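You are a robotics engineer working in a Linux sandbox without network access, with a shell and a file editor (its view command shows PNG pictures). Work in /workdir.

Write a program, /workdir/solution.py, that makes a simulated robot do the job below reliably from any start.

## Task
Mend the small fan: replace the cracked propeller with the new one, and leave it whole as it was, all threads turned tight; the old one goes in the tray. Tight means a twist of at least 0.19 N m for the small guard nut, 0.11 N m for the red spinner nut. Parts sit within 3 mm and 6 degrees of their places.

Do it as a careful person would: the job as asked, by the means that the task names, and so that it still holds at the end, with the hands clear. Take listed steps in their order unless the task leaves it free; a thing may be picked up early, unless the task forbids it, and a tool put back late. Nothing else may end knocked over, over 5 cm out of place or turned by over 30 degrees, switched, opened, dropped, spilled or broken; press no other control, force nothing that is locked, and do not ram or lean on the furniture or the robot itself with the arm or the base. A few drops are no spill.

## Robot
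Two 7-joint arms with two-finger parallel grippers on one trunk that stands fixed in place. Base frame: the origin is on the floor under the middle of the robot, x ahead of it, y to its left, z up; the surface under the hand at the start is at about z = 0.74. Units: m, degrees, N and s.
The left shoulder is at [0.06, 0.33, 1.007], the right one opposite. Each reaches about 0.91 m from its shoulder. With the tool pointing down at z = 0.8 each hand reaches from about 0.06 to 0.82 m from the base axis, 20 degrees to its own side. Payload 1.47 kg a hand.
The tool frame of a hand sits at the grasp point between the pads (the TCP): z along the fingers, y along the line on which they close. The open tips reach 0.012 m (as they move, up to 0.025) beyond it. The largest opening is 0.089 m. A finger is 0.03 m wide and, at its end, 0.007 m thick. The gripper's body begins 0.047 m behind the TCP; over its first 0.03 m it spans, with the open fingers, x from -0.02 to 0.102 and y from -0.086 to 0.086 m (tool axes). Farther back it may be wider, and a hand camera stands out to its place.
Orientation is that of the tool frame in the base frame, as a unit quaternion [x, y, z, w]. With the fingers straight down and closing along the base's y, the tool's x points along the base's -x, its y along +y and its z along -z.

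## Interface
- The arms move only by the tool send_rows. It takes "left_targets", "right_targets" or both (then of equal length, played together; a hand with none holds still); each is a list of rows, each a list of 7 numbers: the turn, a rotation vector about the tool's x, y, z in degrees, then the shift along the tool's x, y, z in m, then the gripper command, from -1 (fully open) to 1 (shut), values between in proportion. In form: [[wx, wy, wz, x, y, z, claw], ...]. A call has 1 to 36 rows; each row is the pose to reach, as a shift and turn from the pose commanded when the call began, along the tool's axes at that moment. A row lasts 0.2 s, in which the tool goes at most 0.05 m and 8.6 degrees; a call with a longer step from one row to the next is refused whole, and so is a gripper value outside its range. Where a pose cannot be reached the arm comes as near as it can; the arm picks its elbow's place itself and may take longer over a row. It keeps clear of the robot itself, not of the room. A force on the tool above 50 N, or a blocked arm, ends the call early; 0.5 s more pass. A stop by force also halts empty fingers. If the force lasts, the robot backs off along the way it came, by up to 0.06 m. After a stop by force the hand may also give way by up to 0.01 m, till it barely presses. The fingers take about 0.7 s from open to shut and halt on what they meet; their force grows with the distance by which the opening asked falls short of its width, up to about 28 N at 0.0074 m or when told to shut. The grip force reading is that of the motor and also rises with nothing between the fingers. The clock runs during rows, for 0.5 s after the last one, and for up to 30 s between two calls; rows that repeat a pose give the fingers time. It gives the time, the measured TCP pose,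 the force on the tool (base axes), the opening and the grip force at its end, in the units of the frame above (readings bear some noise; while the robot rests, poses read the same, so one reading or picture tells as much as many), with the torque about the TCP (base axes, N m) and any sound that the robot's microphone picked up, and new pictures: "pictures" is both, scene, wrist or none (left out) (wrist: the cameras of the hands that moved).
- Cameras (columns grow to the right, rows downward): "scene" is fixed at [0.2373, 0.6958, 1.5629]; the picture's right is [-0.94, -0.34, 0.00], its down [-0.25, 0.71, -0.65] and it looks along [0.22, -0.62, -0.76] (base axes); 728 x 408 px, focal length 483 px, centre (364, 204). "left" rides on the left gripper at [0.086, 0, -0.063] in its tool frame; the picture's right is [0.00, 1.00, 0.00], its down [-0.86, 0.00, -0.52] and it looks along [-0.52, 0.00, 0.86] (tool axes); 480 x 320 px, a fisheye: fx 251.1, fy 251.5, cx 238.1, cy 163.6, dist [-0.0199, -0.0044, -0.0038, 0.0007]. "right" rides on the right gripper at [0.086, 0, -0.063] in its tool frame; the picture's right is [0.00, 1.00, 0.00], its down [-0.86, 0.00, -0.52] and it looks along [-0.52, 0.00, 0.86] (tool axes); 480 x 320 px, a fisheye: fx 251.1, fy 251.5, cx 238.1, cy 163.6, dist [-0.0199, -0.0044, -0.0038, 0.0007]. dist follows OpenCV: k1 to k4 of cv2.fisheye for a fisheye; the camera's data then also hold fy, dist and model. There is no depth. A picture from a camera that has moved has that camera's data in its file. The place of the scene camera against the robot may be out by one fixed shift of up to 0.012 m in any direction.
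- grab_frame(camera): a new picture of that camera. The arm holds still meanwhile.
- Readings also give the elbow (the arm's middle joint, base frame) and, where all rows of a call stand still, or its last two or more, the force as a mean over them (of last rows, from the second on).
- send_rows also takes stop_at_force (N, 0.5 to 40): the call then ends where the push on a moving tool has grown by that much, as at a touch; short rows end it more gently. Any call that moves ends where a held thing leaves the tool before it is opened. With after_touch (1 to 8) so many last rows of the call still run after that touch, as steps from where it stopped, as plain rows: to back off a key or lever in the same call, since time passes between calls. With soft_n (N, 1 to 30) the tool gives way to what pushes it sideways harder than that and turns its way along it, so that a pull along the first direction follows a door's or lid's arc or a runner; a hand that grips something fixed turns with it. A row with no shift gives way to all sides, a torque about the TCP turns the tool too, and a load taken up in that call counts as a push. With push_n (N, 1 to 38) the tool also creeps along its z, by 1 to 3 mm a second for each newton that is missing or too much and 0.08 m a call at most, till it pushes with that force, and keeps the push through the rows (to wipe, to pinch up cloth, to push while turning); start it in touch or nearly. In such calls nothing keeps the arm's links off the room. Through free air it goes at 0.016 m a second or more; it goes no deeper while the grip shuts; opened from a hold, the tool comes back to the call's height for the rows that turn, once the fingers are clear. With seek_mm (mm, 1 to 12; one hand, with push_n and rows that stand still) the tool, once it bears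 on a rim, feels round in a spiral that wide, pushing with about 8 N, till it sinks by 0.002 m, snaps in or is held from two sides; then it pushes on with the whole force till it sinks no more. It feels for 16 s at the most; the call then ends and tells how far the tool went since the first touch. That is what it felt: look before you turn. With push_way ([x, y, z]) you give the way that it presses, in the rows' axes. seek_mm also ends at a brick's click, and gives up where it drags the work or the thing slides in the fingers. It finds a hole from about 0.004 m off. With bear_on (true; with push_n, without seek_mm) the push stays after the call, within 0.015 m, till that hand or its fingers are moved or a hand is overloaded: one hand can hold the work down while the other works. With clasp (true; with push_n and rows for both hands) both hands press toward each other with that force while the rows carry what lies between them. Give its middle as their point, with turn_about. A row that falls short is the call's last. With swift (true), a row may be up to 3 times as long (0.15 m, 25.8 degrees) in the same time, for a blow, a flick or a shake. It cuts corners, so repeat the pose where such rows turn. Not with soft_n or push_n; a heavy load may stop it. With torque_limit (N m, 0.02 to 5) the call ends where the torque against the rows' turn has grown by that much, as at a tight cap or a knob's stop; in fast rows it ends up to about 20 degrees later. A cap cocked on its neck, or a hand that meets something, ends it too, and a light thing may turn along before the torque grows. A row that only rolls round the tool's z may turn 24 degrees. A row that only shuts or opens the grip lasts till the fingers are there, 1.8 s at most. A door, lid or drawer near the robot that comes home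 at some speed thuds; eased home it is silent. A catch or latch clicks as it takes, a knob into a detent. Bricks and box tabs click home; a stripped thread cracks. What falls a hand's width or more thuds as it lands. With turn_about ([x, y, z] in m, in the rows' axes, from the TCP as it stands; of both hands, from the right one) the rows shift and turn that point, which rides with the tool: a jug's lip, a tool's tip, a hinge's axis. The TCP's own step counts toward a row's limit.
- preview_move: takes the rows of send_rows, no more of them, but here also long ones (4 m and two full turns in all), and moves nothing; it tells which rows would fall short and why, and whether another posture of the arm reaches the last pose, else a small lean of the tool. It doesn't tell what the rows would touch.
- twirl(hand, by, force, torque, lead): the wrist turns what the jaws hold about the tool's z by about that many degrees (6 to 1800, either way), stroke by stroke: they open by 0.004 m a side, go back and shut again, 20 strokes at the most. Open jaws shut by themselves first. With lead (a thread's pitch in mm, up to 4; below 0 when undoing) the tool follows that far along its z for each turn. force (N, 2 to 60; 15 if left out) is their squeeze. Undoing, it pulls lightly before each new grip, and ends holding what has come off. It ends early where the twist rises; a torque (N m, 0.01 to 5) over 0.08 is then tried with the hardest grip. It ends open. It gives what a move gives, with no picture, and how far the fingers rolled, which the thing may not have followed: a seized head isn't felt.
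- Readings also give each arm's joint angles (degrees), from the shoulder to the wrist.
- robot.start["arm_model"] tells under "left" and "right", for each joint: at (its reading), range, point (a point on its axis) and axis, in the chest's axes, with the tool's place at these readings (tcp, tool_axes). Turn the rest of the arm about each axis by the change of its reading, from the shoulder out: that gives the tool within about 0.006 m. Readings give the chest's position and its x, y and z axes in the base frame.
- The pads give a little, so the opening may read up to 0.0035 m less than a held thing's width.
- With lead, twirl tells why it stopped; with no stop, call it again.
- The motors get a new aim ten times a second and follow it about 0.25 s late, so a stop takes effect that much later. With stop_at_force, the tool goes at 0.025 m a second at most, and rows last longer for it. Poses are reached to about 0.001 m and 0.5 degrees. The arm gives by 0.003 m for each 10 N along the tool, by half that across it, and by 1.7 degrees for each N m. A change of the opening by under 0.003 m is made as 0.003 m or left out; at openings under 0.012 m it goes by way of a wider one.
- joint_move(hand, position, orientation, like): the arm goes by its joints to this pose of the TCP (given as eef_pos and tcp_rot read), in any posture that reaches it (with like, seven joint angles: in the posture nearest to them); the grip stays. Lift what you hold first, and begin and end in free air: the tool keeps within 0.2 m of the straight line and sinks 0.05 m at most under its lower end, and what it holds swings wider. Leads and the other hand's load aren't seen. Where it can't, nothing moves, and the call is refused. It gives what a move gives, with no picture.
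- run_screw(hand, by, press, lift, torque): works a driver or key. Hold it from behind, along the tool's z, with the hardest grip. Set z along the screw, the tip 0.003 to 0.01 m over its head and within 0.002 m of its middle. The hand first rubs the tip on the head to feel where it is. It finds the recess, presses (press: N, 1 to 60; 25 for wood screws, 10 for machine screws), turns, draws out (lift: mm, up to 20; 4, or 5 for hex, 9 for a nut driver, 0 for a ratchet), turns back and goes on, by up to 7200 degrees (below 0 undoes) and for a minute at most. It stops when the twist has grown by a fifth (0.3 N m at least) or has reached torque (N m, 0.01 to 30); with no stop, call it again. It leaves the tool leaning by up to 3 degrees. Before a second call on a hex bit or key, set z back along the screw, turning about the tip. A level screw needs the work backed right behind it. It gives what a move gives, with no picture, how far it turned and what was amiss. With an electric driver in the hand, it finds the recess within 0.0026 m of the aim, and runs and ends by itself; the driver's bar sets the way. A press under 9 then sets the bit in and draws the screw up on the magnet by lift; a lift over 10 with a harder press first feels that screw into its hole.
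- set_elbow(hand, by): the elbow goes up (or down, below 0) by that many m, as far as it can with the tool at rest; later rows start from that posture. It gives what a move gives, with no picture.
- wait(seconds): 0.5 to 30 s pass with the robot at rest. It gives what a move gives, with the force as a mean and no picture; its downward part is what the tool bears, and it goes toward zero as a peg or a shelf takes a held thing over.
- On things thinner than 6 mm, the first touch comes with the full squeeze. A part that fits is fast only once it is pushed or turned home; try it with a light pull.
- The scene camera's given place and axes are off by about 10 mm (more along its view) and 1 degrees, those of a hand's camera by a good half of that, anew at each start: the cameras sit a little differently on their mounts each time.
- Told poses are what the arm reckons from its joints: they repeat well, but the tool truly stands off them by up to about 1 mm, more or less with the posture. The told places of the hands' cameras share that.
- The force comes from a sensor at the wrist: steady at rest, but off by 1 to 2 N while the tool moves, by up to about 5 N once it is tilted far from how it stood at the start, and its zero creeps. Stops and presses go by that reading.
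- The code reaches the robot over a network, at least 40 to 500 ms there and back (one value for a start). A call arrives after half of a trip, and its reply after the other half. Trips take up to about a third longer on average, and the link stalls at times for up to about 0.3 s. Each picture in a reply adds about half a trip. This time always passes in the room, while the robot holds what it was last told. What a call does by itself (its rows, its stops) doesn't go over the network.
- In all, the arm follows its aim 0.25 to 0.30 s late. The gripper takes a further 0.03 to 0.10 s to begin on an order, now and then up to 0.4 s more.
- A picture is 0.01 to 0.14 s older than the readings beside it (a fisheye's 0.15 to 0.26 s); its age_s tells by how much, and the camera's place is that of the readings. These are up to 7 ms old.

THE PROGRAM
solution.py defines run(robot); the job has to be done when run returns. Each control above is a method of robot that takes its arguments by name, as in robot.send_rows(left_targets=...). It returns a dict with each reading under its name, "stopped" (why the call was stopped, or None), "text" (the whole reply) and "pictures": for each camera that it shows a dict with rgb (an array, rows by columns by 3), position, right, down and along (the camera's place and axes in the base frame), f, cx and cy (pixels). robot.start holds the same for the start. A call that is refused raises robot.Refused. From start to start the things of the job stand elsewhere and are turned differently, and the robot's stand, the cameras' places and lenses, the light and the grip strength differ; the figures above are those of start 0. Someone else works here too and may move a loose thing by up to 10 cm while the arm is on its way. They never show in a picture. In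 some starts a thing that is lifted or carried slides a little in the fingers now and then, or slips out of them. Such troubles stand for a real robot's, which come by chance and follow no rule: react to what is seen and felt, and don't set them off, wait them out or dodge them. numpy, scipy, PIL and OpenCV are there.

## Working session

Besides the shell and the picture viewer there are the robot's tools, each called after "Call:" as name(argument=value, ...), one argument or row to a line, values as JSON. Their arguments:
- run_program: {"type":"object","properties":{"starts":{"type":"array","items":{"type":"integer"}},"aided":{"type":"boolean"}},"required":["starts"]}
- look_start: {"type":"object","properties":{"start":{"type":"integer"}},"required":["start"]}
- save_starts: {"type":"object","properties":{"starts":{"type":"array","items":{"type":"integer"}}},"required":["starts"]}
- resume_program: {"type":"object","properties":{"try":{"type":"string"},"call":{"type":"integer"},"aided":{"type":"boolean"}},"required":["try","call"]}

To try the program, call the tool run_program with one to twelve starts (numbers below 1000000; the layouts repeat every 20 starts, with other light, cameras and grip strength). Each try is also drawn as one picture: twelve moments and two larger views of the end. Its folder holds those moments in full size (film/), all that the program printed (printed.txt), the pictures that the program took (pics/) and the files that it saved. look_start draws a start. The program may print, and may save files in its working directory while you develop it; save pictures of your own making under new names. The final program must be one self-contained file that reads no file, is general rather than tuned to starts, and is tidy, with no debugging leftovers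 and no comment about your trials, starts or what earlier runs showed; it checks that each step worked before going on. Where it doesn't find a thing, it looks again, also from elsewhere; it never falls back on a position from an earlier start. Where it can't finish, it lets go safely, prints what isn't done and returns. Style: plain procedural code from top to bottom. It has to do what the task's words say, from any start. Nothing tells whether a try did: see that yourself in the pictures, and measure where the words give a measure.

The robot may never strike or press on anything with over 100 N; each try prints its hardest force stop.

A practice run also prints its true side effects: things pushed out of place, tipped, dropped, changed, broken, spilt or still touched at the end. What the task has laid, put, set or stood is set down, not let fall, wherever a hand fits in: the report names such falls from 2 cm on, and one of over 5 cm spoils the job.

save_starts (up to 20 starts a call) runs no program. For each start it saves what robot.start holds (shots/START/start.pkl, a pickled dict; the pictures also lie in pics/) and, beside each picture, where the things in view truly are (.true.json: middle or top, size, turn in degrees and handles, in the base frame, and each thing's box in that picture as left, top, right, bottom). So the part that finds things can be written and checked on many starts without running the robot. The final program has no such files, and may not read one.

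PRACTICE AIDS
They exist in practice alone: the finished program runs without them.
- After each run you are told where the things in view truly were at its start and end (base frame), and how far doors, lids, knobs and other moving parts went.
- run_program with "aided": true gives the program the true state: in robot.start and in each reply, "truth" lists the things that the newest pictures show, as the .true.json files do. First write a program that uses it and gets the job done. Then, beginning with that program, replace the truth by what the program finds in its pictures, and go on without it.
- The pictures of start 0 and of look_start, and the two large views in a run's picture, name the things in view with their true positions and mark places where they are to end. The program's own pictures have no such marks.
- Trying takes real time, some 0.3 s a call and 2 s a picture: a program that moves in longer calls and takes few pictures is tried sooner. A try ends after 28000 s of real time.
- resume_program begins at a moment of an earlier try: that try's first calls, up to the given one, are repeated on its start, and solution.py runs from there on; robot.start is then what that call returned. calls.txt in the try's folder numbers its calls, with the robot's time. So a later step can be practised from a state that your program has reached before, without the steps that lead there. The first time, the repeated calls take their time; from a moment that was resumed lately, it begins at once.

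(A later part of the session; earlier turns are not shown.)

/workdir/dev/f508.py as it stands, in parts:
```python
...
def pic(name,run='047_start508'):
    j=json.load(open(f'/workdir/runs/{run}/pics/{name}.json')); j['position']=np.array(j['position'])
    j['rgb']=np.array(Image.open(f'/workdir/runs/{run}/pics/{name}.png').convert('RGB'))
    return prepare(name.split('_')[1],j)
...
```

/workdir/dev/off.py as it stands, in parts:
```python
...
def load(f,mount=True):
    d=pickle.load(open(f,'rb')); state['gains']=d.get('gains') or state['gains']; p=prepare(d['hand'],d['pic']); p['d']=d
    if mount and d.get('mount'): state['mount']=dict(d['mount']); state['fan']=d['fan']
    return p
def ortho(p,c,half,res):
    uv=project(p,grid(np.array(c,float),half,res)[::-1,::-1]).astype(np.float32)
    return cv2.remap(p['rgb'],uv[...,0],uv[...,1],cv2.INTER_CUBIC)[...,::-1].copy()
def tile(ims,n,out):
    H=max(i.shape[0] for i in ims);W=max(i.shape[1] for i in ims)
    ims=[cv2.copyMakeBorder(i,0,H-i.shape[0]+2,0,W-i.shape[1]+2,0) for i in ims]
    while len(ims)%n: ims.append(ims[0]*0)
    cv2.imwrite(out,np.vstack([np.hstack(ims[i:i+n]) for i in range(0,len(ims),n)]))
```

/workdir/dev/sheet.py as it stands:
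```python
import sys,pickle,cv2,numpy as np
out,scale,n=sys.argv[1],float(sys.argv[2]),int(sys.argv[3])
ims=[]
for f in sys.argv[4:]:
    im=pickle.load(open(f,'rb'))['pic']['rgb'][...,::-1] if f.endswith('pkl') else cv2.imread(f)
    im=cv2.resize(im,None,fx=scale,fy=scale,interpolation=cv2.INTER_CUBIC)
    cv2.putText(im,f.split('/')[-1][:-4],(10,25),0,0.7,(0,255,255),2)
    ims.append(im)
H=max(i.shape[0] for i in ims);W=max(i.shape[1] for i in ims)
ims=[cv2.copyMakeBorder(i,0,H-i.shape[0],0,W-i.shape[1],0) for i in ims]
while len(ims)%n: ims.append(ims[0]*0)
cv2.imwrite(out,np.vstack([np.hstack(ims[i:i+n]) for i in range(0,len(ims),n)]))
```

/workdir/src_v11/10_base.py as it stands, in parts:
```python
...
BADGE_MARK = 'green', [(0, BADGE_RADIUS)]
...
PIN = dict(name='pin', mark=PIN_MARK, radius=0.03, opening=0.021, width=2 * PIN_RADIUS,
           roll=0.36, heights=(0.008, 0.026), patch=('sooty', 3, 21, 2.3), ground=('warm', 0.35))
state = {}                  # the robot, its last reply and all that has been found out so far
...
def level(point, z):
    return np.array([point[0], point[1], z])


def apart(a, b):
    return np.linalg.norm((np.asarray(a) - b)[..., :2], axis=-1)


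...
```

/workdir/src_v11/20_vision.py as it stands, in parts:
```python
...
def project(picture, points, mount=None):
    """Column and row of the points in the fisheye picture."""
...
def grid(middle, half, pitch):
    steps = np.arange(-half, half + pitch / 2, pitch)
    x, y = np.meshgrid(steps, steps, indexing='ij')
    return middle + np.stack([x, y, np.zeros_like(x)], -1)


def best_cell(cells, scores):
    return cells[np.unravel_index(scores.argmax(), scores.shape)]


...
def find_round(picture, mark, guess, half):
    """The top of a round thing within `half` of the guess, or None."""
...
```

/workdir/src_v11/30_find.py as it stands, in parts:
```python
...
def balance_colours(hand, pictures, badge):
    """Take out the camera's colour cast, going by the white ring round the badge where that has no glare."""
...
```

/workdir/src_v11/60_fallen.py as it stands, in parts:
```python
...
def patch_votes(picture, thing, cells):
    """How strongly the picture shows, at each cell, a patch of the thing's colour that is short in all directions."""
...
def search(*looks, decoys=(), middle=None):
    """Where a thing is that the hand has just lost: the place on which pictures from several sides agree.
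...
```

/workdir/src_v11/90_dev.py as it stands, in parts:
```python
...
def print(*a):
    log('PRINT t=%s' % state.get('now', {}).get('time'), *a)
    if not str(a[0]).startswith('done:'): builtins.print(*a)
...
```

```bash
cd /workdir && P=runs/050_start600/pics; python dev/sheet.py /tmp/s600.png 1.0 3 $P/102_right.png $P/116_right.png $P/119_right.png $P/124_right.png $P/126_right.png $P/129_right.png $P/133_right.png $P/135_right.png $P/138_right.png $P/140_right.png $P/142_right.png $P/145_right.png; sed -n '88,112p' runs/050_start600/calls.txt
```

```text
88 146.6 s send_rows
89 148.8 s send_rows
90 151.5 s send_rows
91 152.9 s send_rows
92 154.4 s send_rows
93 157.2 s joint_move
94 157.3 s grab_frame
95 158.3 s send_rows
96 159.1 s joint_move
97 159.2 s grab_frame
98 163.1 s joint_move
99 163.2 s grab_frame
100 165.7 s joint_move
101 165.8 s grab_frame
102 169.6 s joint_move
103 169.8 s grab_frame
104 171.1 s send_rows
105 173.5 s joint_move
106 173.7 s grab_frame
107 174.6 s send_rows
108 177.4 s joint_move
109 177.5 s grab_frame
110 180.3 s joint_move
111 180.4 s grab_frame
112 185.7 s joint_move
```

View /tmp/s600.png

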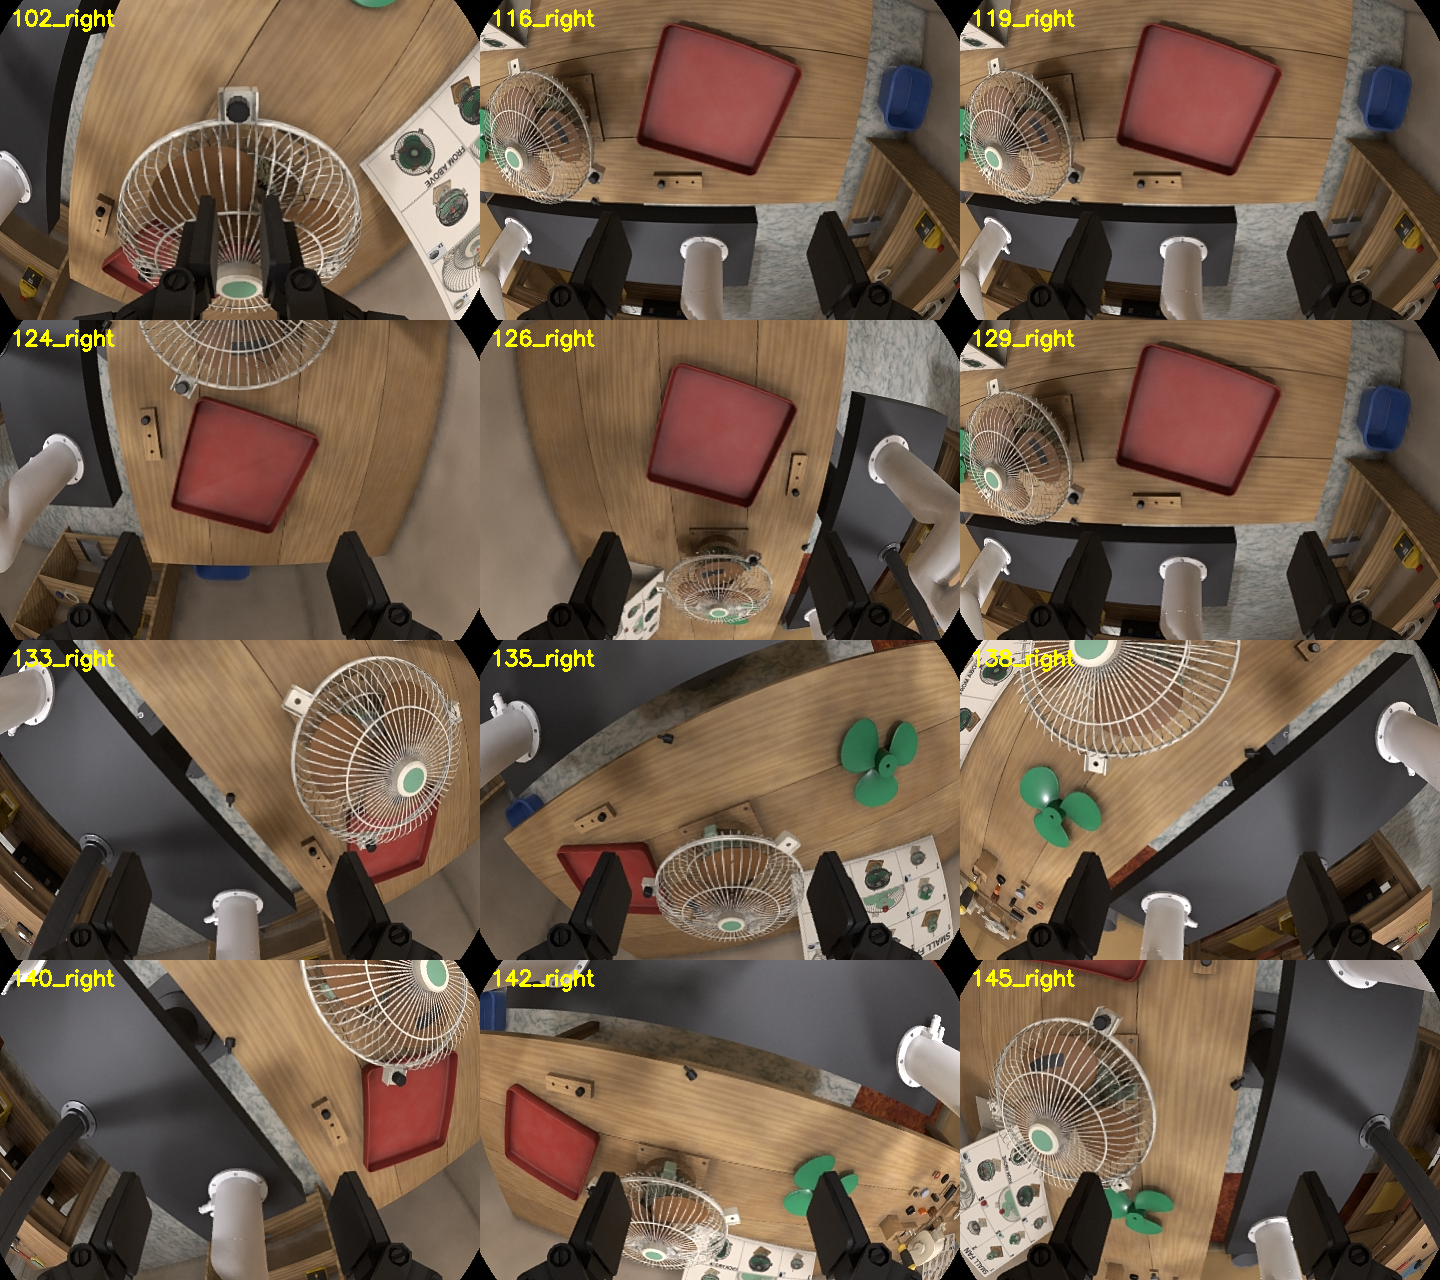

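```bash
cd /workdir && cat src/20_vision.py; cat dev/f508b.py; sed -n '/def survey/,/^def locate_block/p;/def views_round/,/^$/p' src/30_find.py | head -80
```

```text
# ---------------------------------------------------------------- pictures

def prepare(hand, picture):
    """The picture with the colour measures that tell the parts apart."""
    colours = np.float32(picture['rgb'] * state['gains'][hand])
    red, green, blue = cv2.GaussianBlur(colours, (0, 0), 0.7).transpose(2, 0, 1)
    left, _, right = np.linalg.svd(np.array([picture['right'], picture['down'], picture['along']], float).T)
    total = red + green + blue + 20
    green, warm, dark = 3 * (green - red) / total, 3 * (red - blue) / total, -np.log(total)
    return dict(picture, hand=hand, axes=left @ right, green=green, red=-green, warm=warm, dark=dark,
                black=dark - warm, sooty=dark - 2 * warm, white=-dark - warm, pale=np.where(green < 0.43, green, -0.3))


def look(hand):
    return prepare(hand, state['robot'].grab_frame(camera=hand)['pictures'][hand])


def camera(picture, mount=None):
    mount = state['mount'][picture['hand']] if mount is None else mount
    return (picture['position'] + picture['axes'] @ mount[:3],
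            picture['axes'] @ Rotation.from_rotvec(mount[3:]).as_matrix())


def project(picture, points, mount=None):
    """Column and row of the points in the fisheye picture."""
    eye, axes = camera(picture, mount)
    seen = (points - eye) @ axes
    aside = np.hypot(seen[..., 0], seen[..., 1]) + 1e-12
    angle = np.arctan2(aside, seen[..., 2])
    bent = angle * np.polyval([*picture['dist'][::-1], 1], np.minimum(angle, 1.2) ** 2) / aside
    return np.stack([picture['cx'] + picture['f'] * seen[..., 0] * bent,
                     picture['cy'] + picture['fy'] * seen[..., 1] * bent], -1)


def sample(picture, measure, points, last_row=320):
    """The picture's measure where it shows these points; NaN outside the picture."""
    column, row = np.moveaxis(project(picture, points), -1, 0)
    values = map_coordinates(picture[measure], [row, column], order=1, cval=np.nan)
    inside = (np.hypot(column - picture['cx'], row - picture['cy']) < 250) & (row < last_row)
    return np.where(inside, values, np.nan)


def table_view(picture, measure, cells):
    """The measure at the cells, leaving out the rows in which the fingers stand."""
    return sample(picture, measure, cells, last_row=205)


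def grid(middle, half, pitch):
    steps = np.arange(-half, half + pitch / 2, pitch)
    x, y = np.meshgrid(steps, steps, indexing='ij')
    return middle + np.stack([x, y, np.zeros_like(x)], -1)


def best_cell(cells, scores):
    return cells[np.unravel_index(scores.argmax(), scores.shape)]


def largest_patch(mask):
    count, labels, stats, _ = cv2.connectedComponentsWithStats(mask.astype(np.uint8))
    return labels == 1 + stats[1:, cv2.CC_STAT_AREA].argmax() if count > 1 else mask


def outline(picture, top, rings, count):
    """Points on the silhouette of an upright round thing, relative to its top, and their outward directions."""
    normals = unit(np.arange(count) * 360 / count)
    depths, radii = np.transpose(rings)
    eye = camera(picture)[0] - top
    shrink = eye[2] / (eye[2] + depths)
    ring = (np.outer(normals @ eye, 1 - shrink) + radii * shrink).argmax(1)
    return radii[ring, None] * normals - np.outer(depths[ring], up(1)), normals


def contrast(picture, mark, tops, band):
    """For each possible top: by how much the mark's measure falls across nearly all of its silhouette."""
    measure, rings = mark
    rim, normals = outline(picture, tops.reshape(-1, 3).mean(0), rings, 16)
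    points = tops[..., None, :] + rim
    fall = sample(picture, measure, points - band * normals) - sample(picture, measure, points + band * normals)
    return np.sort(np.nan_to_num(fall, nan=-1.0), -1)[..., 2:10].mean(-1)


def fit_round(picture, mark, top, band):
    """Fit the silhouette to the nearest edges: the top, the change of radius and the share of edges that agree."""
    measure, rings = mark
    steps = np.linspace(-band, band, 33)
    grown = 0.0
    for _ in range(3):
        rim, normals = outline(picture, top, rings, 48)
        profiles = sample(picture, measure, top + rim[:, None] + normals[:, None] * (grown + steps[:, None]))
        falls = np.nan_to_num(-np.gradient(profiles, axis=1))
        strongest = falls.max(1, keepdims=True)
        weights = np.clip(falls - 0.6 * strongest, 0, None) + 1e-12
        weights *= np.abs(steps - steps[falls.argmax(1), None]) < 0.5 * band
        edges = weights @ steps / weights.sum(1)
        design = np.column_stack([normals[:, :2], np.ones(len(normals))])
        trust = np.clip(strongest[:, 0] / (np.median(strongest) + 1e-9), 0, 1)
        misses = np.zeros(len(normals))
        for _ in range(6):
            weight = trust / (1 + (misses / 0.0003) ** 2)
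            change = np.linalg.lstsq(design * weight[:, None], edges * weight, rcond=None)[0]
            misses = design @ change - edges
        top = top + level(change, 0)
        grown += np.clip(change[2], -band / 2, band / 2)
    return top, grown, np.mean((np.abs(misses) < 0.0006) & (trust > 0.3))


def find_round(picture, mark, guess, half):
    """The top of a round thing within `half` of the guess, or None."""
    radius = np.max(mark[1], 0)[1]
    band = min(0.0025, 0.6 * radius)
    tops = grid(guess, half, max(0.6 * band, half / 70))
    scores = contrast(picture, mark, tops, band)
    if scores.max() < 0.1:
        return None
    top, grown, agreeing = fit_round(picture, mark, best_cell(tops, scores), band)
    pixel = np.linalg.norm(camera(picture)[0] - top) / picture['f']
    if agreeing < 0.55 or abs(grown) > 0.0003 + 0.15 * radius + 1.2 * pixel:
        return None
    return top


def view_from(hand, point, rotation, offset, height=CLEAR):
    """Take a picture with the point at this offset in the tool's frame, or from higher up if the fan is in the way."""
    spot = point - rotation.apply(offset)
    if spot[2] < state['table'] + BADGE_TOP and hand_gap(spot, facing_of(rotation)) < 0.01:
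        spot[2] = state['table'] + BADGE_TOP
    travel(hand, spot, rotation, height, hold=2)
    return look(hand)


def sight(hand, mark, top, rotation, offset, half):
    """Look closely for a round thing, also from two other sides in case of glare: its top, or None, and the picture."""
    for aside in ([0, 0, 0], [0, 0.045, 0.06], [0, -0.045, 0.06]):
        picture = view_from(hand, top, rotation, np.add(offset, aside))
        seen = find_round(picture, mark, top, half)
        if seen is not None:
            break
    return seen, picture


def views_round(hand, point):
    """Pictures of the table round a point, from high up and from one side after another."""
    set_fingers(hand, FULL_OPENING)
    for wound, aside in ((180, 0.05), (80, 0.05), (280, 0.05), (180, -0.08), (40, 0.12), (320, 0.12)):
        facing = facing_at(hand, point, wound)
        reach(hand, point + aside * unit(facing), down(facing))
        yield look(hand)


from f508 import *
fan=np.array([.555,.03,.74])
def peaks(cells,a,n=5):
    a=a.copy(); out=[]
    for _ in range(n):
        c=best_cell(cells,a); out.append((round(float(a.max()),2),np.round(c,3).tolist())); a[apart(cells,c)<.02]=0
    return out
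cells=np.stack([grid(level([.49,-.08],.74+h),.36,.003) for h in np.arange(.008,.026,.005)])
poss=(apart(cells,[.395,-.152,0])>.017)&(apart(cells,[.395,-.185,0])>.017)
for S in (A,B+['772_left','774_left','776_left']):
    V=[]
    for n in S:
        p=pic(n); V.append(patch_votes(p,PIN,cells))
        if len(V) in (6,10,13):
            r=np.sort(V,0); print(len(V),peaks(cells,poss*(r[-3]+.2*r[-5:].sum(0))))
P=np.array([.501,-.089,.748])
for n in A:
    p=pic(n); print(n,[ (m,np.round(sample(p,m,P+np.array([[0,0,0],[.02,-.015,0],[-.03,0,0]])),2).tolist()) for m in ('dark','warm','black')], p['rgb'].reshape(-1,3).min(0))
ims=[cv2.imread(f'/workdir/runs/047_start508/pics/{n}.png') for n in ('626_right','629_right','632_right','671_right','677_right','684_right')]
tile(ims,3,'/workdir/v.png')
def survey(hand, order=None):
    """Pictures of the table on the hand's side, from one station after another."""
    if state['opening'][hand] or reading(hand, 'opening') < 0.003:
        set_fingers(hand, FULL_OPENING)
    for number in order or range(len(STATIONS[hand])):
        offset, facing = STATIONS[hand][number]
        reach(hand, state['fan'][hand] + offset, down(facing))
        yield look(hand)


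def locate_block(hand):
```

Call:
run_program(
  starts=[600],
  aided=true,
)

```text
start 600: the program ran to its end; ended at 1194 s after 480 calls; force stops 0; side effects: none; picture: runs/051_start600/film.png
truly, at the start (base frame, m): new propeller middle [0.4, 0.251, 0.757], turned -138.0 degrees; small front guard middle [0.465, -0.07, 0.9], turned -90.0 degrees; small rear guard middle [0.465, -0.07, 0.855], turned -90.0 degrees; small guard nut middle [0.455, -0.07, 0.842], turned -90.0 degrees; red spinner nut middle [0.455, -0.07, 0.9], turned -90.0 degrees; black guard pin middle [0.582, -0.07, 0.876], turned -90.0 degrees; black guard pin middle [0.391, 0.04, 0.876], turned -90.0 degrees; black guard pin middle [0.392, -0.18, 0.876], turned -90.0 degrees; cracked propeller middle [0.455, -0.08, 0.874], turned -90.0 degrees; guard scrap top [0.458, -0.363, 0.744], turned -109.0 degrees
truly, at the end (base frame, m): new propeller middle [0.447, -0.064, 0.874], turned 145.0 degrees; small front guard middle [0.465, -0.07, 0.9], turned -90.0 degrees; small rear guard middle [0.465, -0.07, 0.855], turned -90.0 degrees; red spinner nut middle [0.455, -0.07, 0.9], turned -59.0 degrees; black guard pin middle [0.582, -0.07, 0.875], turned -87.0 degrees; black guard pin middle [0.391, 0.04, 0.875], turned -91.0 degrees; black guard pin middle [0.392, -0.18, 0.877], turned -90.0 degrees; cracked propeller middle [0.459, -0.367, 0.761], turned 166.0 degrees; guard scrap top [0.458, -0.363, 0.744], turned -109.0 degrees; yellow cross screwdriver middle [0.519, 0.625, 0.848], turned 83.0 degrees; rubber cord bush middle [0.385, 0.62, 0.755], turned -90.0 degrees; red fibre washer middle [0.31, 0.68, 0.751], turned -90.0 degrees; grey pivot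 cap middle [0.385, 0.69, 0.747], turned -90.0 degrees; pointer dial middle [0.465, 0.69, 0.751], turned -60.0 degrees; tray middle [0.458, -0.363, 0.755], turned -109.0 degrees; toothed tilt ring middle [0.32, 0.765, 0.744], turned -90.0 degrees
the held thing slipped out; trying again
The fan is mended.
```

```bash
cd /workdir && cat dev/f508.py; cat dev/lib.py | head -50; sed -n '/^def calibrate/,/^def pin_bearings/p' src/30_find.py
```

```text
from off import *
import json
from PIL import Image
def pic(name,run='047_start508'):
    j=json.load(open(f'/workdir/runs/{run}/pics/{name}.json')); j['position']=np.array(j['position'])
    j['rgb']=np.array(Image.open(f'/workdir/runs/{run}/pics/{name}.png').convert('RGB'))
    return prepare(name.split('_')[1],j)
A='669_right 671_right 673_right 675_right 677_right 679_right 682_right 684_right 686_right 688_right'.split()
B='749_right 751_right 753_right 755_right 757_right 759_right 762_right 764_right 766_right 768_right'.split()
if __name__=='__main__':
    ims=[]
    P=np.array([.507,-.088,.748])
    for S in (A,B):
        cells=np.stack([grid(level(P,.74+h),.09,.003) for h in np.arange(.008,.026,.005)]); V=[]
        for n in S:
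            p=pic(n); v=patch_votes(p,PIN,cells); V.append(v)
            im=ortho(p,P,.09,.0007); cv2.putText(im,'%s %.2f'%(n[:3],v[:,26:35,26:35].max()),(3,18),0,.6,(0,255,255),2); ims.append(im)
            if len(V) in (6,10):
                r=np.sort(V,0); a=r[-3]+.2*r[-5:].sum(0); print(len(V),a.max(),best_cell(cells,a))
    tile(ims,5,'/workdir/v.png')
import numpy as np, cv2, pickle
from scipy.spatial.transform import Rotation as Rot
S = {}
def note(r):
    S['r'] = r
    extra = [l[:200] for l in r['text'].split('\n') if not l.startswith(('time', 'left_', 'right_', 'chest', 'left joints', 'right joints', 'stops so far'))]
    if extra: print('    ', r.get('time'), [e.replace('the force on the tool changed by as much as was asked; the commanded pose now lies on the row\'s line, as far along as the tool got', 'touch') for e in extra])
    return r
def pose(h):
    r = S['r']
    return np.array(r[h + '_eef_pos'], float), Rot.from_quat(r[h + '_tcp_rot'])
def down(yaw=0, lean=0):
    return Rot.from_euler('z', yaw, degrees=True) * Rot.from_quat([0, 1, 0, 0]) * Rot.from_euler('y', lean, degrees=True)
def claw(w):
    return float(np.clip(1 - 2 * w / 0.089, -1, 1))
CL = {'left': -1.0, 'right': -1.0}
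def send(h, rows, **k):
    return note(S['robot'].send_rows(**{h + '_targets': [[float(v) for v in r] for r in rows]}, **k))
def move(h, p, R=None, step=0.04, turn=8.0, hold=0, c=None, **k):
    if c is not None: CL[h] = c
    p0, R0 = pose(h)
    R = R0 if R is None else R
    d = R0.inv().apply(np.array(p, float) - p0)
    w = (R0.inv() * R).as_rotvec(degrees=True)
    n = int(max(1, np.ceil(np.linalg.norm(d) / step), np.ceil(np.linalg.norm(w) / turn)))
    if n + hold > 36:
        f = 30 / n
        move(h, p0 + (np.array(p) - p0) * f, R0 * Rot.from_rotvec(w * f, degrees=True), step, turn)
        return move(h, p, R, step, turn, hold, **k)
    rows = [[*(w * (i + 1) / n), *(d * (i + 1) / n), CL[h]] for i in range(n)]
    rows += [rows[-1]] * hold
    return send(h, rows, **k)
def grip(h, c, n=1, **k):
    CL[h] = c
    return send(h, [[0, 0, 0, 0, 0, 0, c]] * n, **k)
def snap(h, name):
    r = S['robot'].grab_frame(camera=h)
    p = r['pictures'][h]
    pickle.dump({'pic': p, 'r': {k: v for k, v in S['r'].items() if k != 'pictures'}}, open(f'{name}.pkl', 'wb'))
    return p
def show(tag, h):
    r = S['r']
    print(tag, 't', r['time'], 'pos', r[h + '_eef_pos'], 'ypr', (pose(h)[1] * Rot.from_quat([0, 1, 0, 0])).as_euler('ZYX', degrees=True).round(1).tolist(), 'F', r[h + '_wrist_force'], 'T', r[h + '_torque'], 'open', r[h + '_opening'], 'gf', r[h + '_gripper_force'], 'J7', r[h + '_joint angles'][6])
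    extra = [l for l in r['text'].split('\n') if not l.startswith(('time', 'left_', 'right_', 'chest', 'left joints', 'right joints', 'stops so far'))]
def truth(name):
    return [t for t in S['r'].get('truth', []) if t['name'] == name]
def begin(robot):
    S['robot'] = robot
    note(robot.start)
def tr(cam, *names):
def calibrate(hand, badge):
    """Work out how the hand's camera really sits, from views of the badge and one touch on it."""
    views = []

    def adjust(height=None):
        def misses(x):
            errors = [project(picture, x[6:], x[:6]) - pixel for picture, pixel in views]
            felt = (x[8] - badge[2]) / 0.02 if height is None else (x[8] - height) / 0.0001
            return np.r_[np.ravel(errors) / 0.4, x[:3] / 0.005, x[3:6] / 0.01, felt]
        fit = least_squares(misses, np.r_[state['mount'][hand], badge], loss='soft_l1', f_scale=2, x_scale=0.001)
        state['mount'][hand] = fit.x[:6]
        return fit.x[6:], np.median(np.abs(fit.fun[:2 * len(views)])) * 0.4

    for wound, lean, offset in ((60, 0, [0, 0, 0.05]), (60, 0, [0.065, 0.06, 0.05]), (120, 0, [0.06, -0.06, 0.05]),
                                (180, 0, [0, 0, 0.05]), (180, 20, [0.06, 0, 0.12]), (240, 0, [0.06, 0.06, 0.05]),
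                                (300, 0, [0.06, -0.06, 0.05]), (300, 0, [0, 0, 0.05])):
        rotation = down(facing_at(hand, badge, wound), lean)
        picture = view_from(hand, badge, rotation, offset, height=0.23)
        top = find_round(picture, BADGE_MARK, badge, 0.025)
        if top is not None:
            views.append((picture, project(picture, top)))
    if len(views) < 5:
        raise Trouble(f'the {hand} camera does not see the fan well enough')
    badge, _ = adjust()
    set_fingers(hand, 0)
    move(hand, badge + up(TIP + 0.012))
    if not touch(hand, badge[2] + TIP - 0.018):
        raise Trouble('the front guard was not felt where it was seen')
    height = place(hand)[2] - TIP
    shift(hand, up(0.04), step=0.02)
    badge, _ = adjust(height)
    for number, (picture, pixel) in enumerate(views):
        top = find_round(picture, BADGE_MARK, badge, 0.004)
        if top is not None:
            views[number] = picture, project(picture, top)
    badge, error = adjust(height)
    if error > 1.5:
        raise Trouble(f'the views of the {hand} camera do not agree')
    state['fan'][hand] = badge - up(BADGE_TOP)
    state['table'] = badge[2] - BADGE_TOP
    pictures = [picture for picture, _ in views]
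    balance_colours(hand, pictures, badge)
    return pictures


def pin_bearings(pictures, fan):
```

```bash
cd /workdir && cat dev/off.py && sed -n '/^def balance_colours/,/^def calibrate/p' src/30_find.py && ls -d runs/0[34]*/ | wc -l && grep -l "search pin" runs/*/log.txt | wc -l && ls dev/sp*.py && head -30 dev/sp4.py
```

```text
import sys,pickle,glob,os,numpy as np,cv2
ns={}
exec(''.join(open(f).read() for f in sorted(glob.glob('/workdir/src/[1-8]*.py'))),ns)
globals().update({k:v for k,v in ns.items() if not k.startswith('__')})
state.update(mount={'left':np.zeros(6),'right':np.zeros(6)},table=.74,fan={},gains={'left':np.ones(3),'right':np.ones(3)})
def load(f,mount=True):
    d=pickle.load(open(f,'rb')); state['gains']=d.get('gains') or state['gains']; p=prepare(d['hand'],d['pic']); p['d']=d
    if mount and d.get('mount'): state['mount']=dict(d['mount']); state['fan']=d['fan']
    return p
def ortho(p,c,half,res):
    uv=project(p,grid(np.array(c,float),half,res)[::-1,::-1]).astype(np.float32)
    return cv2.remap(p['rgb'],uv[...,0],uv[...,1],cv2.INTER_CUBIC)[...,::-1].copy()
def tile(ims,n,out):
    H=max(i.shape[0] for i in ims);W=max(i.shape[1] for i in ims)
    ims=[cv2.copyMakeBorder(i,0,H-i.shape[0]+2,0,W-i.shape[1]+2,0) for i in ims]
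    while len(ims)%n: ims.append(ims[0]*0)
    cv2.imwrite(out,np.vstack([np.hstack(ims[i:i+n]) for i in range(0,len(ims),n)]))
def balance_colours(hand, pictures, badge):
    """Take out the camera's colour cast, going by the white ring round the badge where that has no glare."""
    ring = badge + (BADGE_RADIUS + 0.003) * unit(np.arange(0, 360, 15))
    green, warm, dark = (np.array([sample(picture, measure, ring) for picture in pictures])
                         for measure in ('green', 'warm', 'dark'))
    matt = dark >= np.nanmedian(dark)
    green, warm = np.median(green[matt]), np.median(warm[matt])
    state['gains'][hand] *= WHITE / (1 + (warm - green) / 3 + np.array([0, green, -warm]))


def calibrate(hand, badge):
103
24
dev/sp1.py
dev/sp2.py
dev/sp3.py
dev/sp4.py
from off import *
import re
from multiprocessing import Pool
def one(run):
    txt=open(run+'/log.txt').read()
    ps=re.findall(r'pic (p\d+) right \S*spot_for_turning/survey',txt)[:4]
    if len(ps)<4: return
    try: P=[load(f'{run}/{p}.pkl') for p in ps]
    except Exception: return
    d=P[0]['d']
    if d.get('tray') is None or d.get('lugs') is None: return
    state.update(lugs=d['lugs'],holes=d['holes'],tray=d['tray'],table=d['table']); hand=RIGHT; fan=state['fan'][RIGHT]
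    cells = grid(fan + [0.05, -0.3, 0.008], 0.3, 0.004)
    space = room(P, cells)[::4, ::4]; spots = cells[::4, ::4]
    usable = (apart(spots, SHOULDER[hand]) > 0.27) & (apart(spots, SHOULDER[hand]) < 0.62)
    usable &= (space > 0.025) & (gap_to_fan(spots) > 0.07) & (within_tray(spots) < 0)
    C=[]
    for spot, free in zip(spots[usable], space[usable]):
        for facing in outward(hand, spot) + np.array([-90, -60, -35, 35, 60, 90]):
            low=down(facing, LOW_LEAN)
            wrist = spot - low.apply([0, 0, WRIST])
            if np.abs(wrist[:2]).max() > 0.3 and can_hold(hand, spot, low):
                body = np.vstack([down(facing, lean).apply(hand_points(0.04)) for lean in (LOW_LEAN, 0, LOW_LEAN - 90)])
                c=clearance(spot + up(0.018) + body).min()
                C.append((min(c,.04)+min(free,.09),c,free,span(hand,spot,low),*spot[:2],wrap(facing-outward(hand,spot))))
    C=np.array(C); out='%2d %s'%(int(run.split('start')[1])%20,run[-12:])
    for least in (0,0.2,0.22):
        D=C[C[:,3]>least]; b=D[D[:,0].argmax()]
        out+=' | c%3d f%3d s%3d (%.2f %.2f) %3d'%(*(b[1:4]*1e3),*b[4:])
    return out
```

```bash
cd /workdir/dev && cat > f600.py <<'EOF'
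from f508 import *
def calib(run,badge,names,hand):
    state['mount'][hand]=np.zeros(6); state['gains'][hand]=np.ones(3)
    P=[pic(n,run) for n in names]; V=[]
    for p in P:
        t=find_round(p,BADGE_MARK,badge,.025)
        if t is not None: V.append((p,project(p,t)))
    def m(x): return np.r_[np.ravel([project(p,badge,x)-px for p,px in V])/.4,x[:3]/.005,x[3:]/.01]
    state['mount'][hand]=least_squares(m,np.zeros(6),loss='soft_l1',f_scale=2,x_scale=.001).x
    balance_colours(hand,[p for p,_ in V],badge)
def peaks(cells,a,n=4):
    a=a.copy(); out=[]
    for _ in range(n):
        c=best_cell(cells,a); out.append((round(float(a.max()),2),np.round(c,3).tolist())); a[apart(cells,c)<.02]=0
    return out
run='050_start600'
R=lambda s:[n+'_right' for n in s.split()]
def setup():
    calib(run,np.array([.455,-.07,.93]),R('006 008 011 013 015 018 021 023'),'right')
A=R('133 135 138 140 142 145 148 150 153 155'); B=R('512 514 516 518 520 522 525 527 529 531')
if __name__=='__main__':
    setup(); print(state['mount'],state['gains'])
    cells=np.stack([grid(level([.29,-.1],.74+h),.3,.003) for h in np.arange(.008,.026,.005)])
    for S in (A,B):
        V=[patch_votes(pic(n,run),PIN,cells) for n in S]
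        for k in (6,10):
            r=np.sort(V[:k],0); print(k,peaks(cells,r[-3]+.2*r[-5:].sum(0)))
    ims=[ortho(pic(n,run),[.27,-.11,.748],.08,.0007) for n in A]
    tile(ims,5,'/workdir/v.png')
EOF
python f600.py
```

```text
{'left': array([0., 0., 0., 0., 0., 0.]), 'right': array([-0.00056398,  0.00051347, -0.0010176 , -0.01081447,  0.00155965,
        0.00268674])} {'left': array([1., 1., 1.]), 'right': array([1.00116389, 1.01511057, 0.98185173])}
6 [(1.23, [0.293, -0.253, 0.763]), (0.64, [0.23, -0.067, 0.748]), (0.28, [0.296, -0.274, 0.748]), (0.18, [0.395, -0.13, 0.748])]
10 [(1.26, [0.293, -0.253, 0.763]), (0.68, [0.23, -0.067, 0.748]), (0.28, [0.296, -0.274, 0.748]), (0.26, [0.401, -0.232, 0.748])]
6 [(0.65, [0.404, -0.352, 0.758]), (0.61, [0.23, -0.07, 0.748]), (0.6, [0.404, -0.373, 0.753]), (0.27, [0.41, -0.394, 0.748])]
10 [(0.73, [0.404, -0.352, 0.758]), (0.66, [0.404, -0.373, 0.753]), (0.65, [0.23, -0.07, 0.748]), (0.28, [0.401, -0.232, 0.748])]
```

View /workdir/v.png

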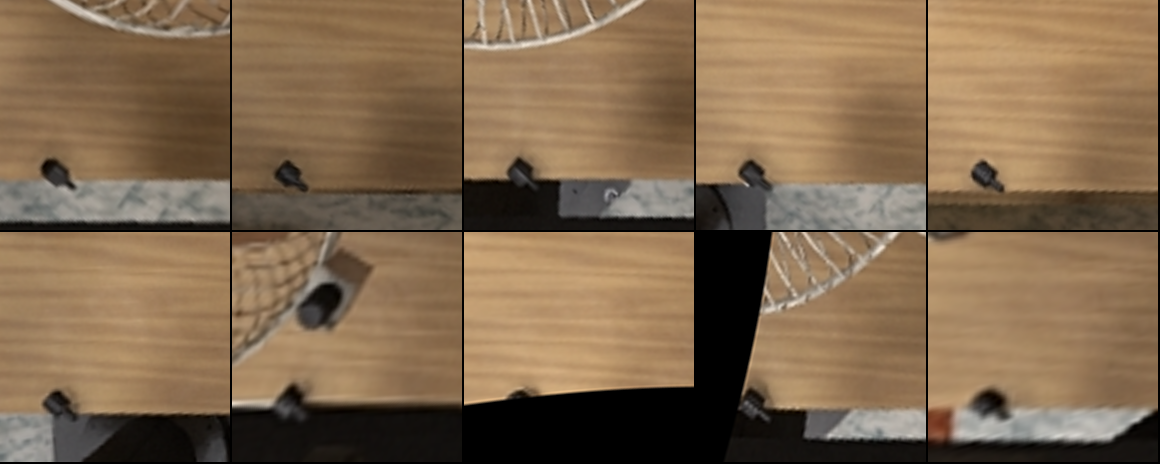

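```bash
cd /workdir/dev && cat > srch.py <<'EOF'
from off import *
import re
from multiprocessing import Pool
def peaks(cells,a,n=3):
    a=a.copy(); out=[]
    for _ in range(n):
        c=best_cell(cells,a); out.append((round(float(a.max()),2),np.round(c,3).tolist())); a[apart(cells,c)<.03]=0
    return out
def jobs():
    for f in sorted(glob.glob('/workdir/runs/*/log.txt')):
        run=os.path.dirname(f); cur=[]; last=None
        for l in open(f):
            m=re.search(r'pic (p\d+) (\w+) (\S*recover_pin/search/(views_round|survey)\S*)',l)
            if m: cur.append(m.group(1))
            elif 'recover_pin/search/locate_tray' in l or ('/grab/' in l):
                if len(cur)>=6: yield run,cur
                cur=[]
        if len(cur)>=6: yield run,cur
def one(job):
    run,ps=job
    try: P=[load(f'{run}/{p}.pkl') for p in ps]
    except Exception as e: return None
    d=P[0]['d']
    if d.get('lost') is None or d.get('holes') is None: return None
    cells=np.stack([grid(level(d['lost'],d['table']+h),.36,.003) for h in np.arange(.008,.026,.005)])
    poss=np.all([apart(cells,h)>.017 for h in d['holes']],0)
    old=(d.get('at') or {}).get('cracked propeller')
    if old is not None: poss&=apart(cells,old)>.1
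    V=[patch_votes(p,PIN,cells) for p in P]; r=np.sort(V,0)
    tr=[np.round(t.get('middle',[0,0,0]),3).tolist() for p in P for t in (p['d'].get('truth') or []) if 'pin' in t['name'] and t.get('middle',[0,0,1])[2]<.755]
    return run.split('/')[-1],len(P),peaks(cells,poss*(r[-3]+.2*r[-5:].sum(0))),tr[:1]
if __name__=='__main__':
    J=list(jobs()); seen={}; K=[]
    for run,ps in J:
        seen[run]=seen.get(run,0)+1
        if seen[run]<=3: K.append((run,ps))
    with Pool(4) as pool:
        for r in pool.imap(one,K):
            if r: print(*r)
EOF
timeout 550 python srch.py
```

```text
026_start60 6 [(1.15, [0.283, -0.062, 0.757]), (0.14, [0.394, -0.128, 0.747]), (0.13, [0.295, -0.23, 0.752])] []
026_start64 6 [(0.12, [0.395, -0.339, 0.752]), (0.1, [0.404, -0.3, 0.747]), (0.1, [0.488, -0.237, 0.747])] []
038_start200 6 [(1.43, [0.641, -0.551, 0.747]), (0.29, [0.404, -0.239, 0.752]), (0.2, [0.332, -0.428, 0.747])] []
038_start200 6 [(1.33, [0.702, -0.397, 0.747]), (0.24, [0.402, -0.241, 0.752]), (0.23, [0.33, -0.427, 0.747])] []
039_start202 6 [(1.35, [0.422, -0.009, 0.752]), (0.13, [0.494, 0.018, 0.752]), (0.12, [0.536, -0.234, 0.747])] []
039_start202 6 [(1.43, [0.42, -0.395, 0.747]), (0.22, [0.75, -0.05, 0.747]), (0.17, [0.399, -0.191, 0.747])] []
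041_start219 6 [(1.25, [0.321, 0.035, 0.747]), (0.26, [0.357, -0.217, 0.747]), (0.11, [0.444, -0.079, 0.752])] []
041_start219 6 [(1.26, [0.369, -0.481, 0.747]), (0.27, [0.348, -0.184, 0.747]), (0.27, [0.438, -0.226, 0.747])] []
042_start229 6 [(1.13, [0.318, 0.037, 0.762]), (0.35, [0.288, -0.269, 0.747]), (0.13, [0.3, -0.233, 0.747])] []
042_start233 6 [(1.36, [0.448, -0.186, 0.747]), (0.13, [0.349, -0.186, 0.747]), (0.13, [0.445, -0.078, 0.752])] []
048_start508 6 [(1.09, [0.468, -0.138, 0.747]), (0.15, [0.789, -0.327, 0.752]), (0.13, [0.378, -0.153, 0.747])] []
048_start508 10 [(0.82, [0.655, 0.001, 0.747]), (0.22, [0.499, -0.134, 0.747]), (0.16, [0.583, -0.137, 0.757])] []
048_start508 10 [(0.85, [0.655, 0.001, 0.747]), (0.21, [0.499, -0.134, 0.747]), (0.2, [0.58, -0.125, 0.757])] []
```

View /workdir/runs/050_start602/film.png

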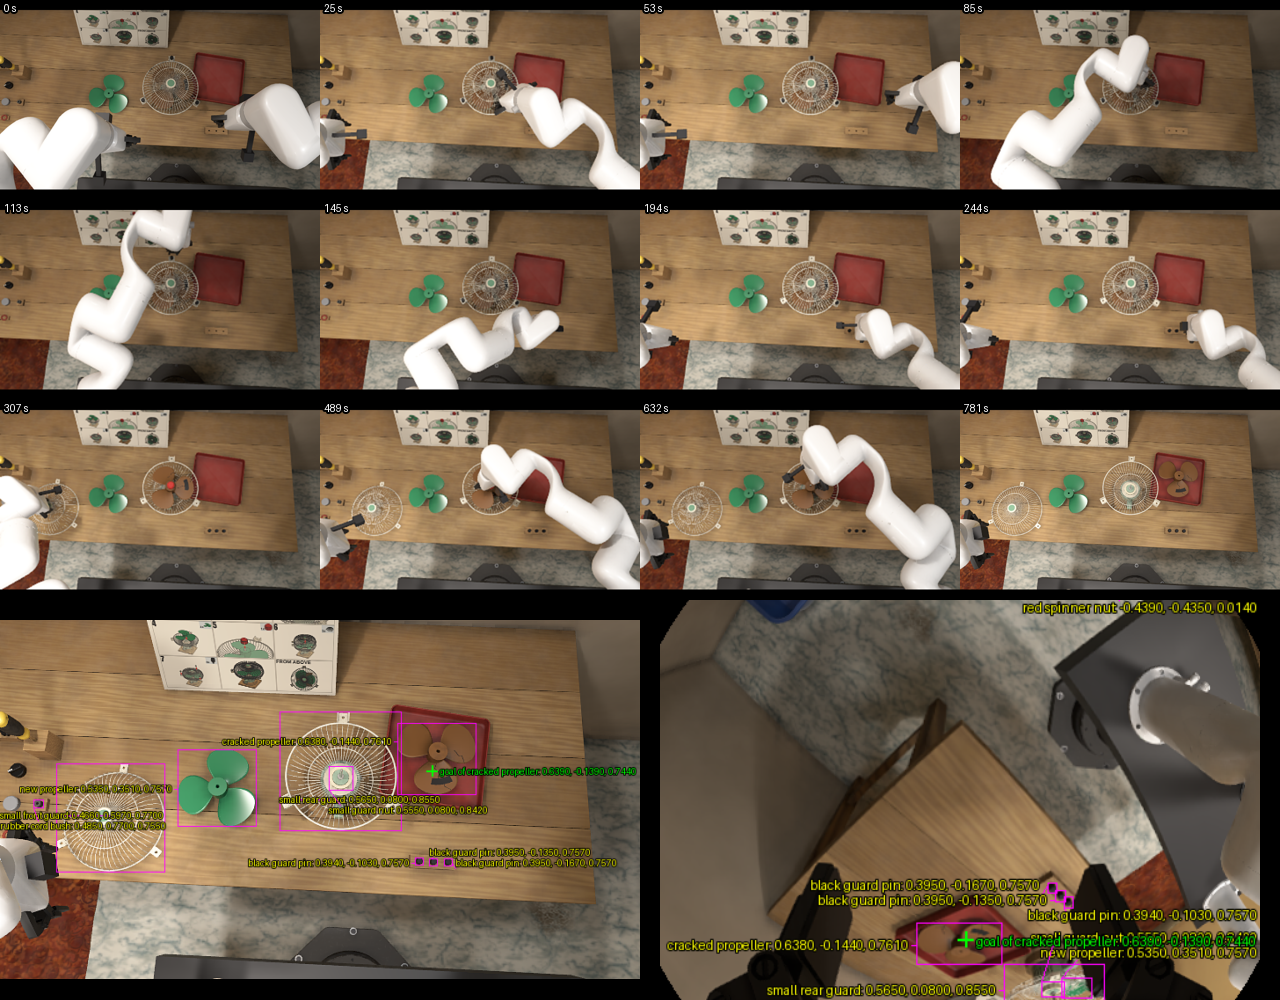

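```bash
cd /workdir && grep -n -A14 "twirl" runs/050_start602/calls.txt | cut -d: -f2- | tr '\n' ';' | cut -c1-900; echo; sed -n '/^def spot_for_spinner/,/^def locate_tray/p' src/30_find.py | head -40; sed -n '/^def room/,/^def spot_for_guard/p' src/30_find.py | head -50; grep -n "take_spinner_off/" runs/049_start218/log.txt | cut -c1-170 | tail -14
```

```text
161 412.0 s twirl;162 489.3 s twirl;163 534.9 s twirl;164-164 536.5 s send_rows;165-165 539.4 s send_rows;166-166 542.4 s send_rows;167-167 544.2 s send_rows;168-168 545.5 s send_rows;169-169 550.1 s joint_move;170-170 550.5 s grab_frame;171-171 552.1 s send_rows;172-172 554.8 s joint_move;173-173 555.2 s grab_frame;174-174 559.6 s joint_move;175-175 560.0 s grab_frame;176-176 565.3 s joint_move;177-177 565.8 s grab_frame;

def spot_for_spinner(hand):
    """A free place on the table, near the fan and the robot."""
    fan = state['fan'][hand]
    cells = grid(fan + [0, -0.25, 0.008], 0.3, 0.004)
    space = np.minimum(room(list(survey(hand, (0, 1))), cells), apart(cells, state['holes'][1]) - 0.05)
    score = np.minimum(space, 0.06) + np.minimum(gap_to_fan(cells), 0.1) - 0.1 * apart(cells, fan + [-0.15, 0, 0])
    return level(best_cell(cells, score), fan[2])


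def spot_in_tray(hand):
    """Where the hub goes and which way the camera and a blade face, with most room for blades and hand."""
    middle = state['tray'][0] + up(TRAY_FLOOR)
    hubs = grid(middle, 0.024, 0.004).reshape(-1, 1, 3)
    best = -1, None, None
    for facing in np.arange(0, 360, 5.0):
        if abs(winding(hand, middle, facing) - 180) > 155:
            continue
        lobes = hubs + 0.043 * unit(facing + THIRDS)
        gaps = np.minimum(np.minimum(within_tray(lobes) - 0.002, gap_to_fan(lobes)).min(1) - 0.055,
                          hand_gap(hubs, facing))
        if gaps.max() > best[0]:
            best = gaps.max(), hubs[gaps.argmax(), 0], facing
    return best[1:]


def room(pictures, cells, overhang=0.016):
    """For each cell, the distance to the nearest thing on the table, or to `overhang` beyond its near edge."""
    seen = np.zeros(cells.shape[:2], bool)
    taken = np.zeros(cells.shape[:2], bool)
    for picture in pictures:
        green, warm, dark = (table_view(picture, measure, cells) for measure in ('green', 'warm', 'dark'))
        wood = (green < -0.1) & (green > -0.5) & (warm > 0.3)
        if wood.sum() > 100:
            shade = np.nan_to_num(dark - np.median(dark[wood])).astype(np.float32)
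            sharp = shade - cv2.morphologyEx(shade, cv2.MORPH_OPEN, np.ones((17, 17), np.uint8)) > 0.3
            sharp &= cv2.morphologyEx(cv2.medianBlur(shade, 3), cv2.MORPH_GRADIENT, np.ones((3, 3), np.uint8)) > 0.25
            other = (warm < np.median(warm[wood]) - 0.22) | (green < np.median(green[wood]) - 0.22)
            seen |= ~np.isnan(green)
            taken |= ~np.isnan(green) & (sharp | other)
    free = seen & (cv2.morphologyEx(taken.astype(np.uint8), cv2.MORPH_OPEN, np.ones((2, 2), np.uint8)) == 0)
    pitch = apart(cells[0, 0], cells[0, 1])
    edge = np.argmax(free.sum(1) > 0.7 * seen.sum(1) + 10)
    free[max(0, edge - round(overhang / pitch)):edge + 2] = free[edge + 2]
    framed = np.pad(free, 1).astype(np.uint8)
    return cv2.distanceTransform(framed, cv2.DIST_L2, cv2.DIST_MASK_PRECISE)[1:-1, 1:-1] * pitch


def find_tray(picture, around):
    """The tray's middle, its turn and its half sides, or None."""
    cells = grid(level(around, state['table'] + TRAY_RIM), 0.36, 0.002)
    red = sample(picture, 'red', cells) > 0.5
    patch = largest_patch(cv2.morphologyEx(red.astype(np.uint8), cv2.MORPH_OPEN, np.ones((3, 3), np.uint8)) > 0)
    if patch.sum() * 0.002 ** 2 < 0.02:
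        return None
    middle, sides, turn = cv2.minAreaRect((cells[patch][:, :2] * 1000).astype(np.float32))
    if min(sides) < 210 or max(sides) > 280:
        return None
    return level(np.array(middle) / 1000, state['table']), turn, np.array(sides) / 2000


def find_block(picture, around):
    """The three holes of the pin block, or None."""
    cells = grid(level(around, state['table'] + BLOCK_TOP), 0.2, 0.0015)
    scores = contrast(picture, HOLE_MARK, cells, 0.003)
    peaks = (scores == cv2.dilate(scores, np.ones((7, 7)))) & (scores > 0.2)
    peaks &= sample(picture, 'warm', cells + [0.008, 0, 0]) > 0.3
    holes, scores = cells[peaks], scores[peaks]
    best, found = 0, None
    for middle, score in zip(holes, scores):
        ends = np.flatnonzero(np.abs(apart(holes, middle) - HOLE_PITCH) < 0.004)
        for a in ends:
            for b in ends:
                if apart((holes[a] + holes[b]) / 2, middle) < 0.002 and min(score, scores[a], scores[b]) > best:
                    best, found = min(score, scores[a], scores[b]), [holes[a], middle, holes[b]]
    return found
157:#157 t267.9 R take_spinner_off/take/move  p [0.4548, -0.0199, 0.9829] fac 37.9 tilt 0.3 F [0.0, -0.1, 0.3] Tz 0.01 w 0.042 J 32 5 5 0 
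158:#158 t269.9 R take_spinner_off/take/move  p [0.4539, -0.0195, 0.9473] fac 38.4 tilt 0.2 F [-0.1, 0.1, 0.1] Tz 0.01 w 0.042 J 32 7 6 0 
159:#159 t272.3 R take_spinner_off/take/grip/lower/shift  p [0.4552, -0.0197, 0.9226] fac 38.4 tilt 0.1 F [-0.2, -0.1, 0.4] Tz 0.01 w 0.042 J 26 8 12 1 
160:#160 t273.3 R take_spinner_off/take/grip/lower/shift  p [0.4539, -0.0199, 0.918] fac 38.4 tilt 0.1 F [0.1, -0.1, 0.3] Tz 0.01 w 0.042 J 26 8 12 1 
161:#161 t274.4 R take_spinner_off/take/grip/set_fingers  p [0.4547, -0.0201, 0.9186] fac 38.1 tilt 0.2 F [2.1, -1.3, 0.1] Tz -0.07 w 0.0289 J 26 8 12 1 
162:#162 t340.4 R take_spinner_off/unscrew/twirl twirl p [0.4556, -0.0199, 0.9213] fac -161.5 tilt 0.8 F [-0.2, 0.1, -0.2] Tz 0.01 w 0.0436 J 10 9 28 -157 ['fingers rolle
163:#163 t414.5 R take_spinner_off/unscrew/twirl twirl p [0.455, -0.0198, 0.9236] fac -160.9 tilt 0.0 F [-0.1, -0.2, 0.0] Tz 0.02 w 0.0436 J 9 9 30 -156 ['fingers rolled:
164:#164 t459.2 R take_spinner_off/unscrew/twirl twirl p [0.455, -0.0198, 0.931] fac -160.7 tilt 0.4 F [-0.6, -0.1, -0.3] Tz 0.01 w 0.0283 J 8 9 31 -157 ['fingers rolled:
165:#165 t460.4 R take_spinner_off/shift  p [0.455, -0.0196, 0.9458] fac -160.7 tilt 0.4 F [-0.1, -0.2, -0.4] Tz 0.02 w 0.0283 J 8 8 31 -157 
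166:#166 t462.8 R take_spinner_off/set_down/carry/travel/move  p [0.2665, -0.1269, 0.9531] fac -164.8 tilt 0.3 F [-0.2, 0.0, -0.2] Tz 0.02 w 0.0283 J 15 -39 25 -166 
167:#167 t469.2 R take_spinner_off/set_down/carry/travel/move  p [0.2681, -0.1248, 0.8189] fac -164.8 tilt 0.5 F [0.1, -0.1, -0.1] Tz 0.02 w 0.0283 J 19 -21 28 -162 
168:#168 t473.7 R take_spinner_off/set_down/touch/shift  p [0.2681, -0.1245, 0.768] fac -164.8 tilt 0.5 F [0.0, 0.0, 0.4] Tz 0.02 w 0.0283 J 15 -7 31 -157 ['stopped in ro
169:#169 t474.7 R take_spinner_off/set_down/let_go/set_fingers  p [0.2681, -0.1245, 0.768] fac -164.8 tilt 0.5 F [-0.2, 0.0, 0.0] Tz 0.02 w 0.0416 J 15 -7 31 -157 
170:#170 t475.9 R take_spinner_off/set_down/let_go/shift  p [0.2685, -0.1245, 0.8036] fac -164.8 tilt 0.5 F [-0.2, -0.1, 0.3] Tz 0.02 w 0.0416 J 19 -17 28 -161 
```

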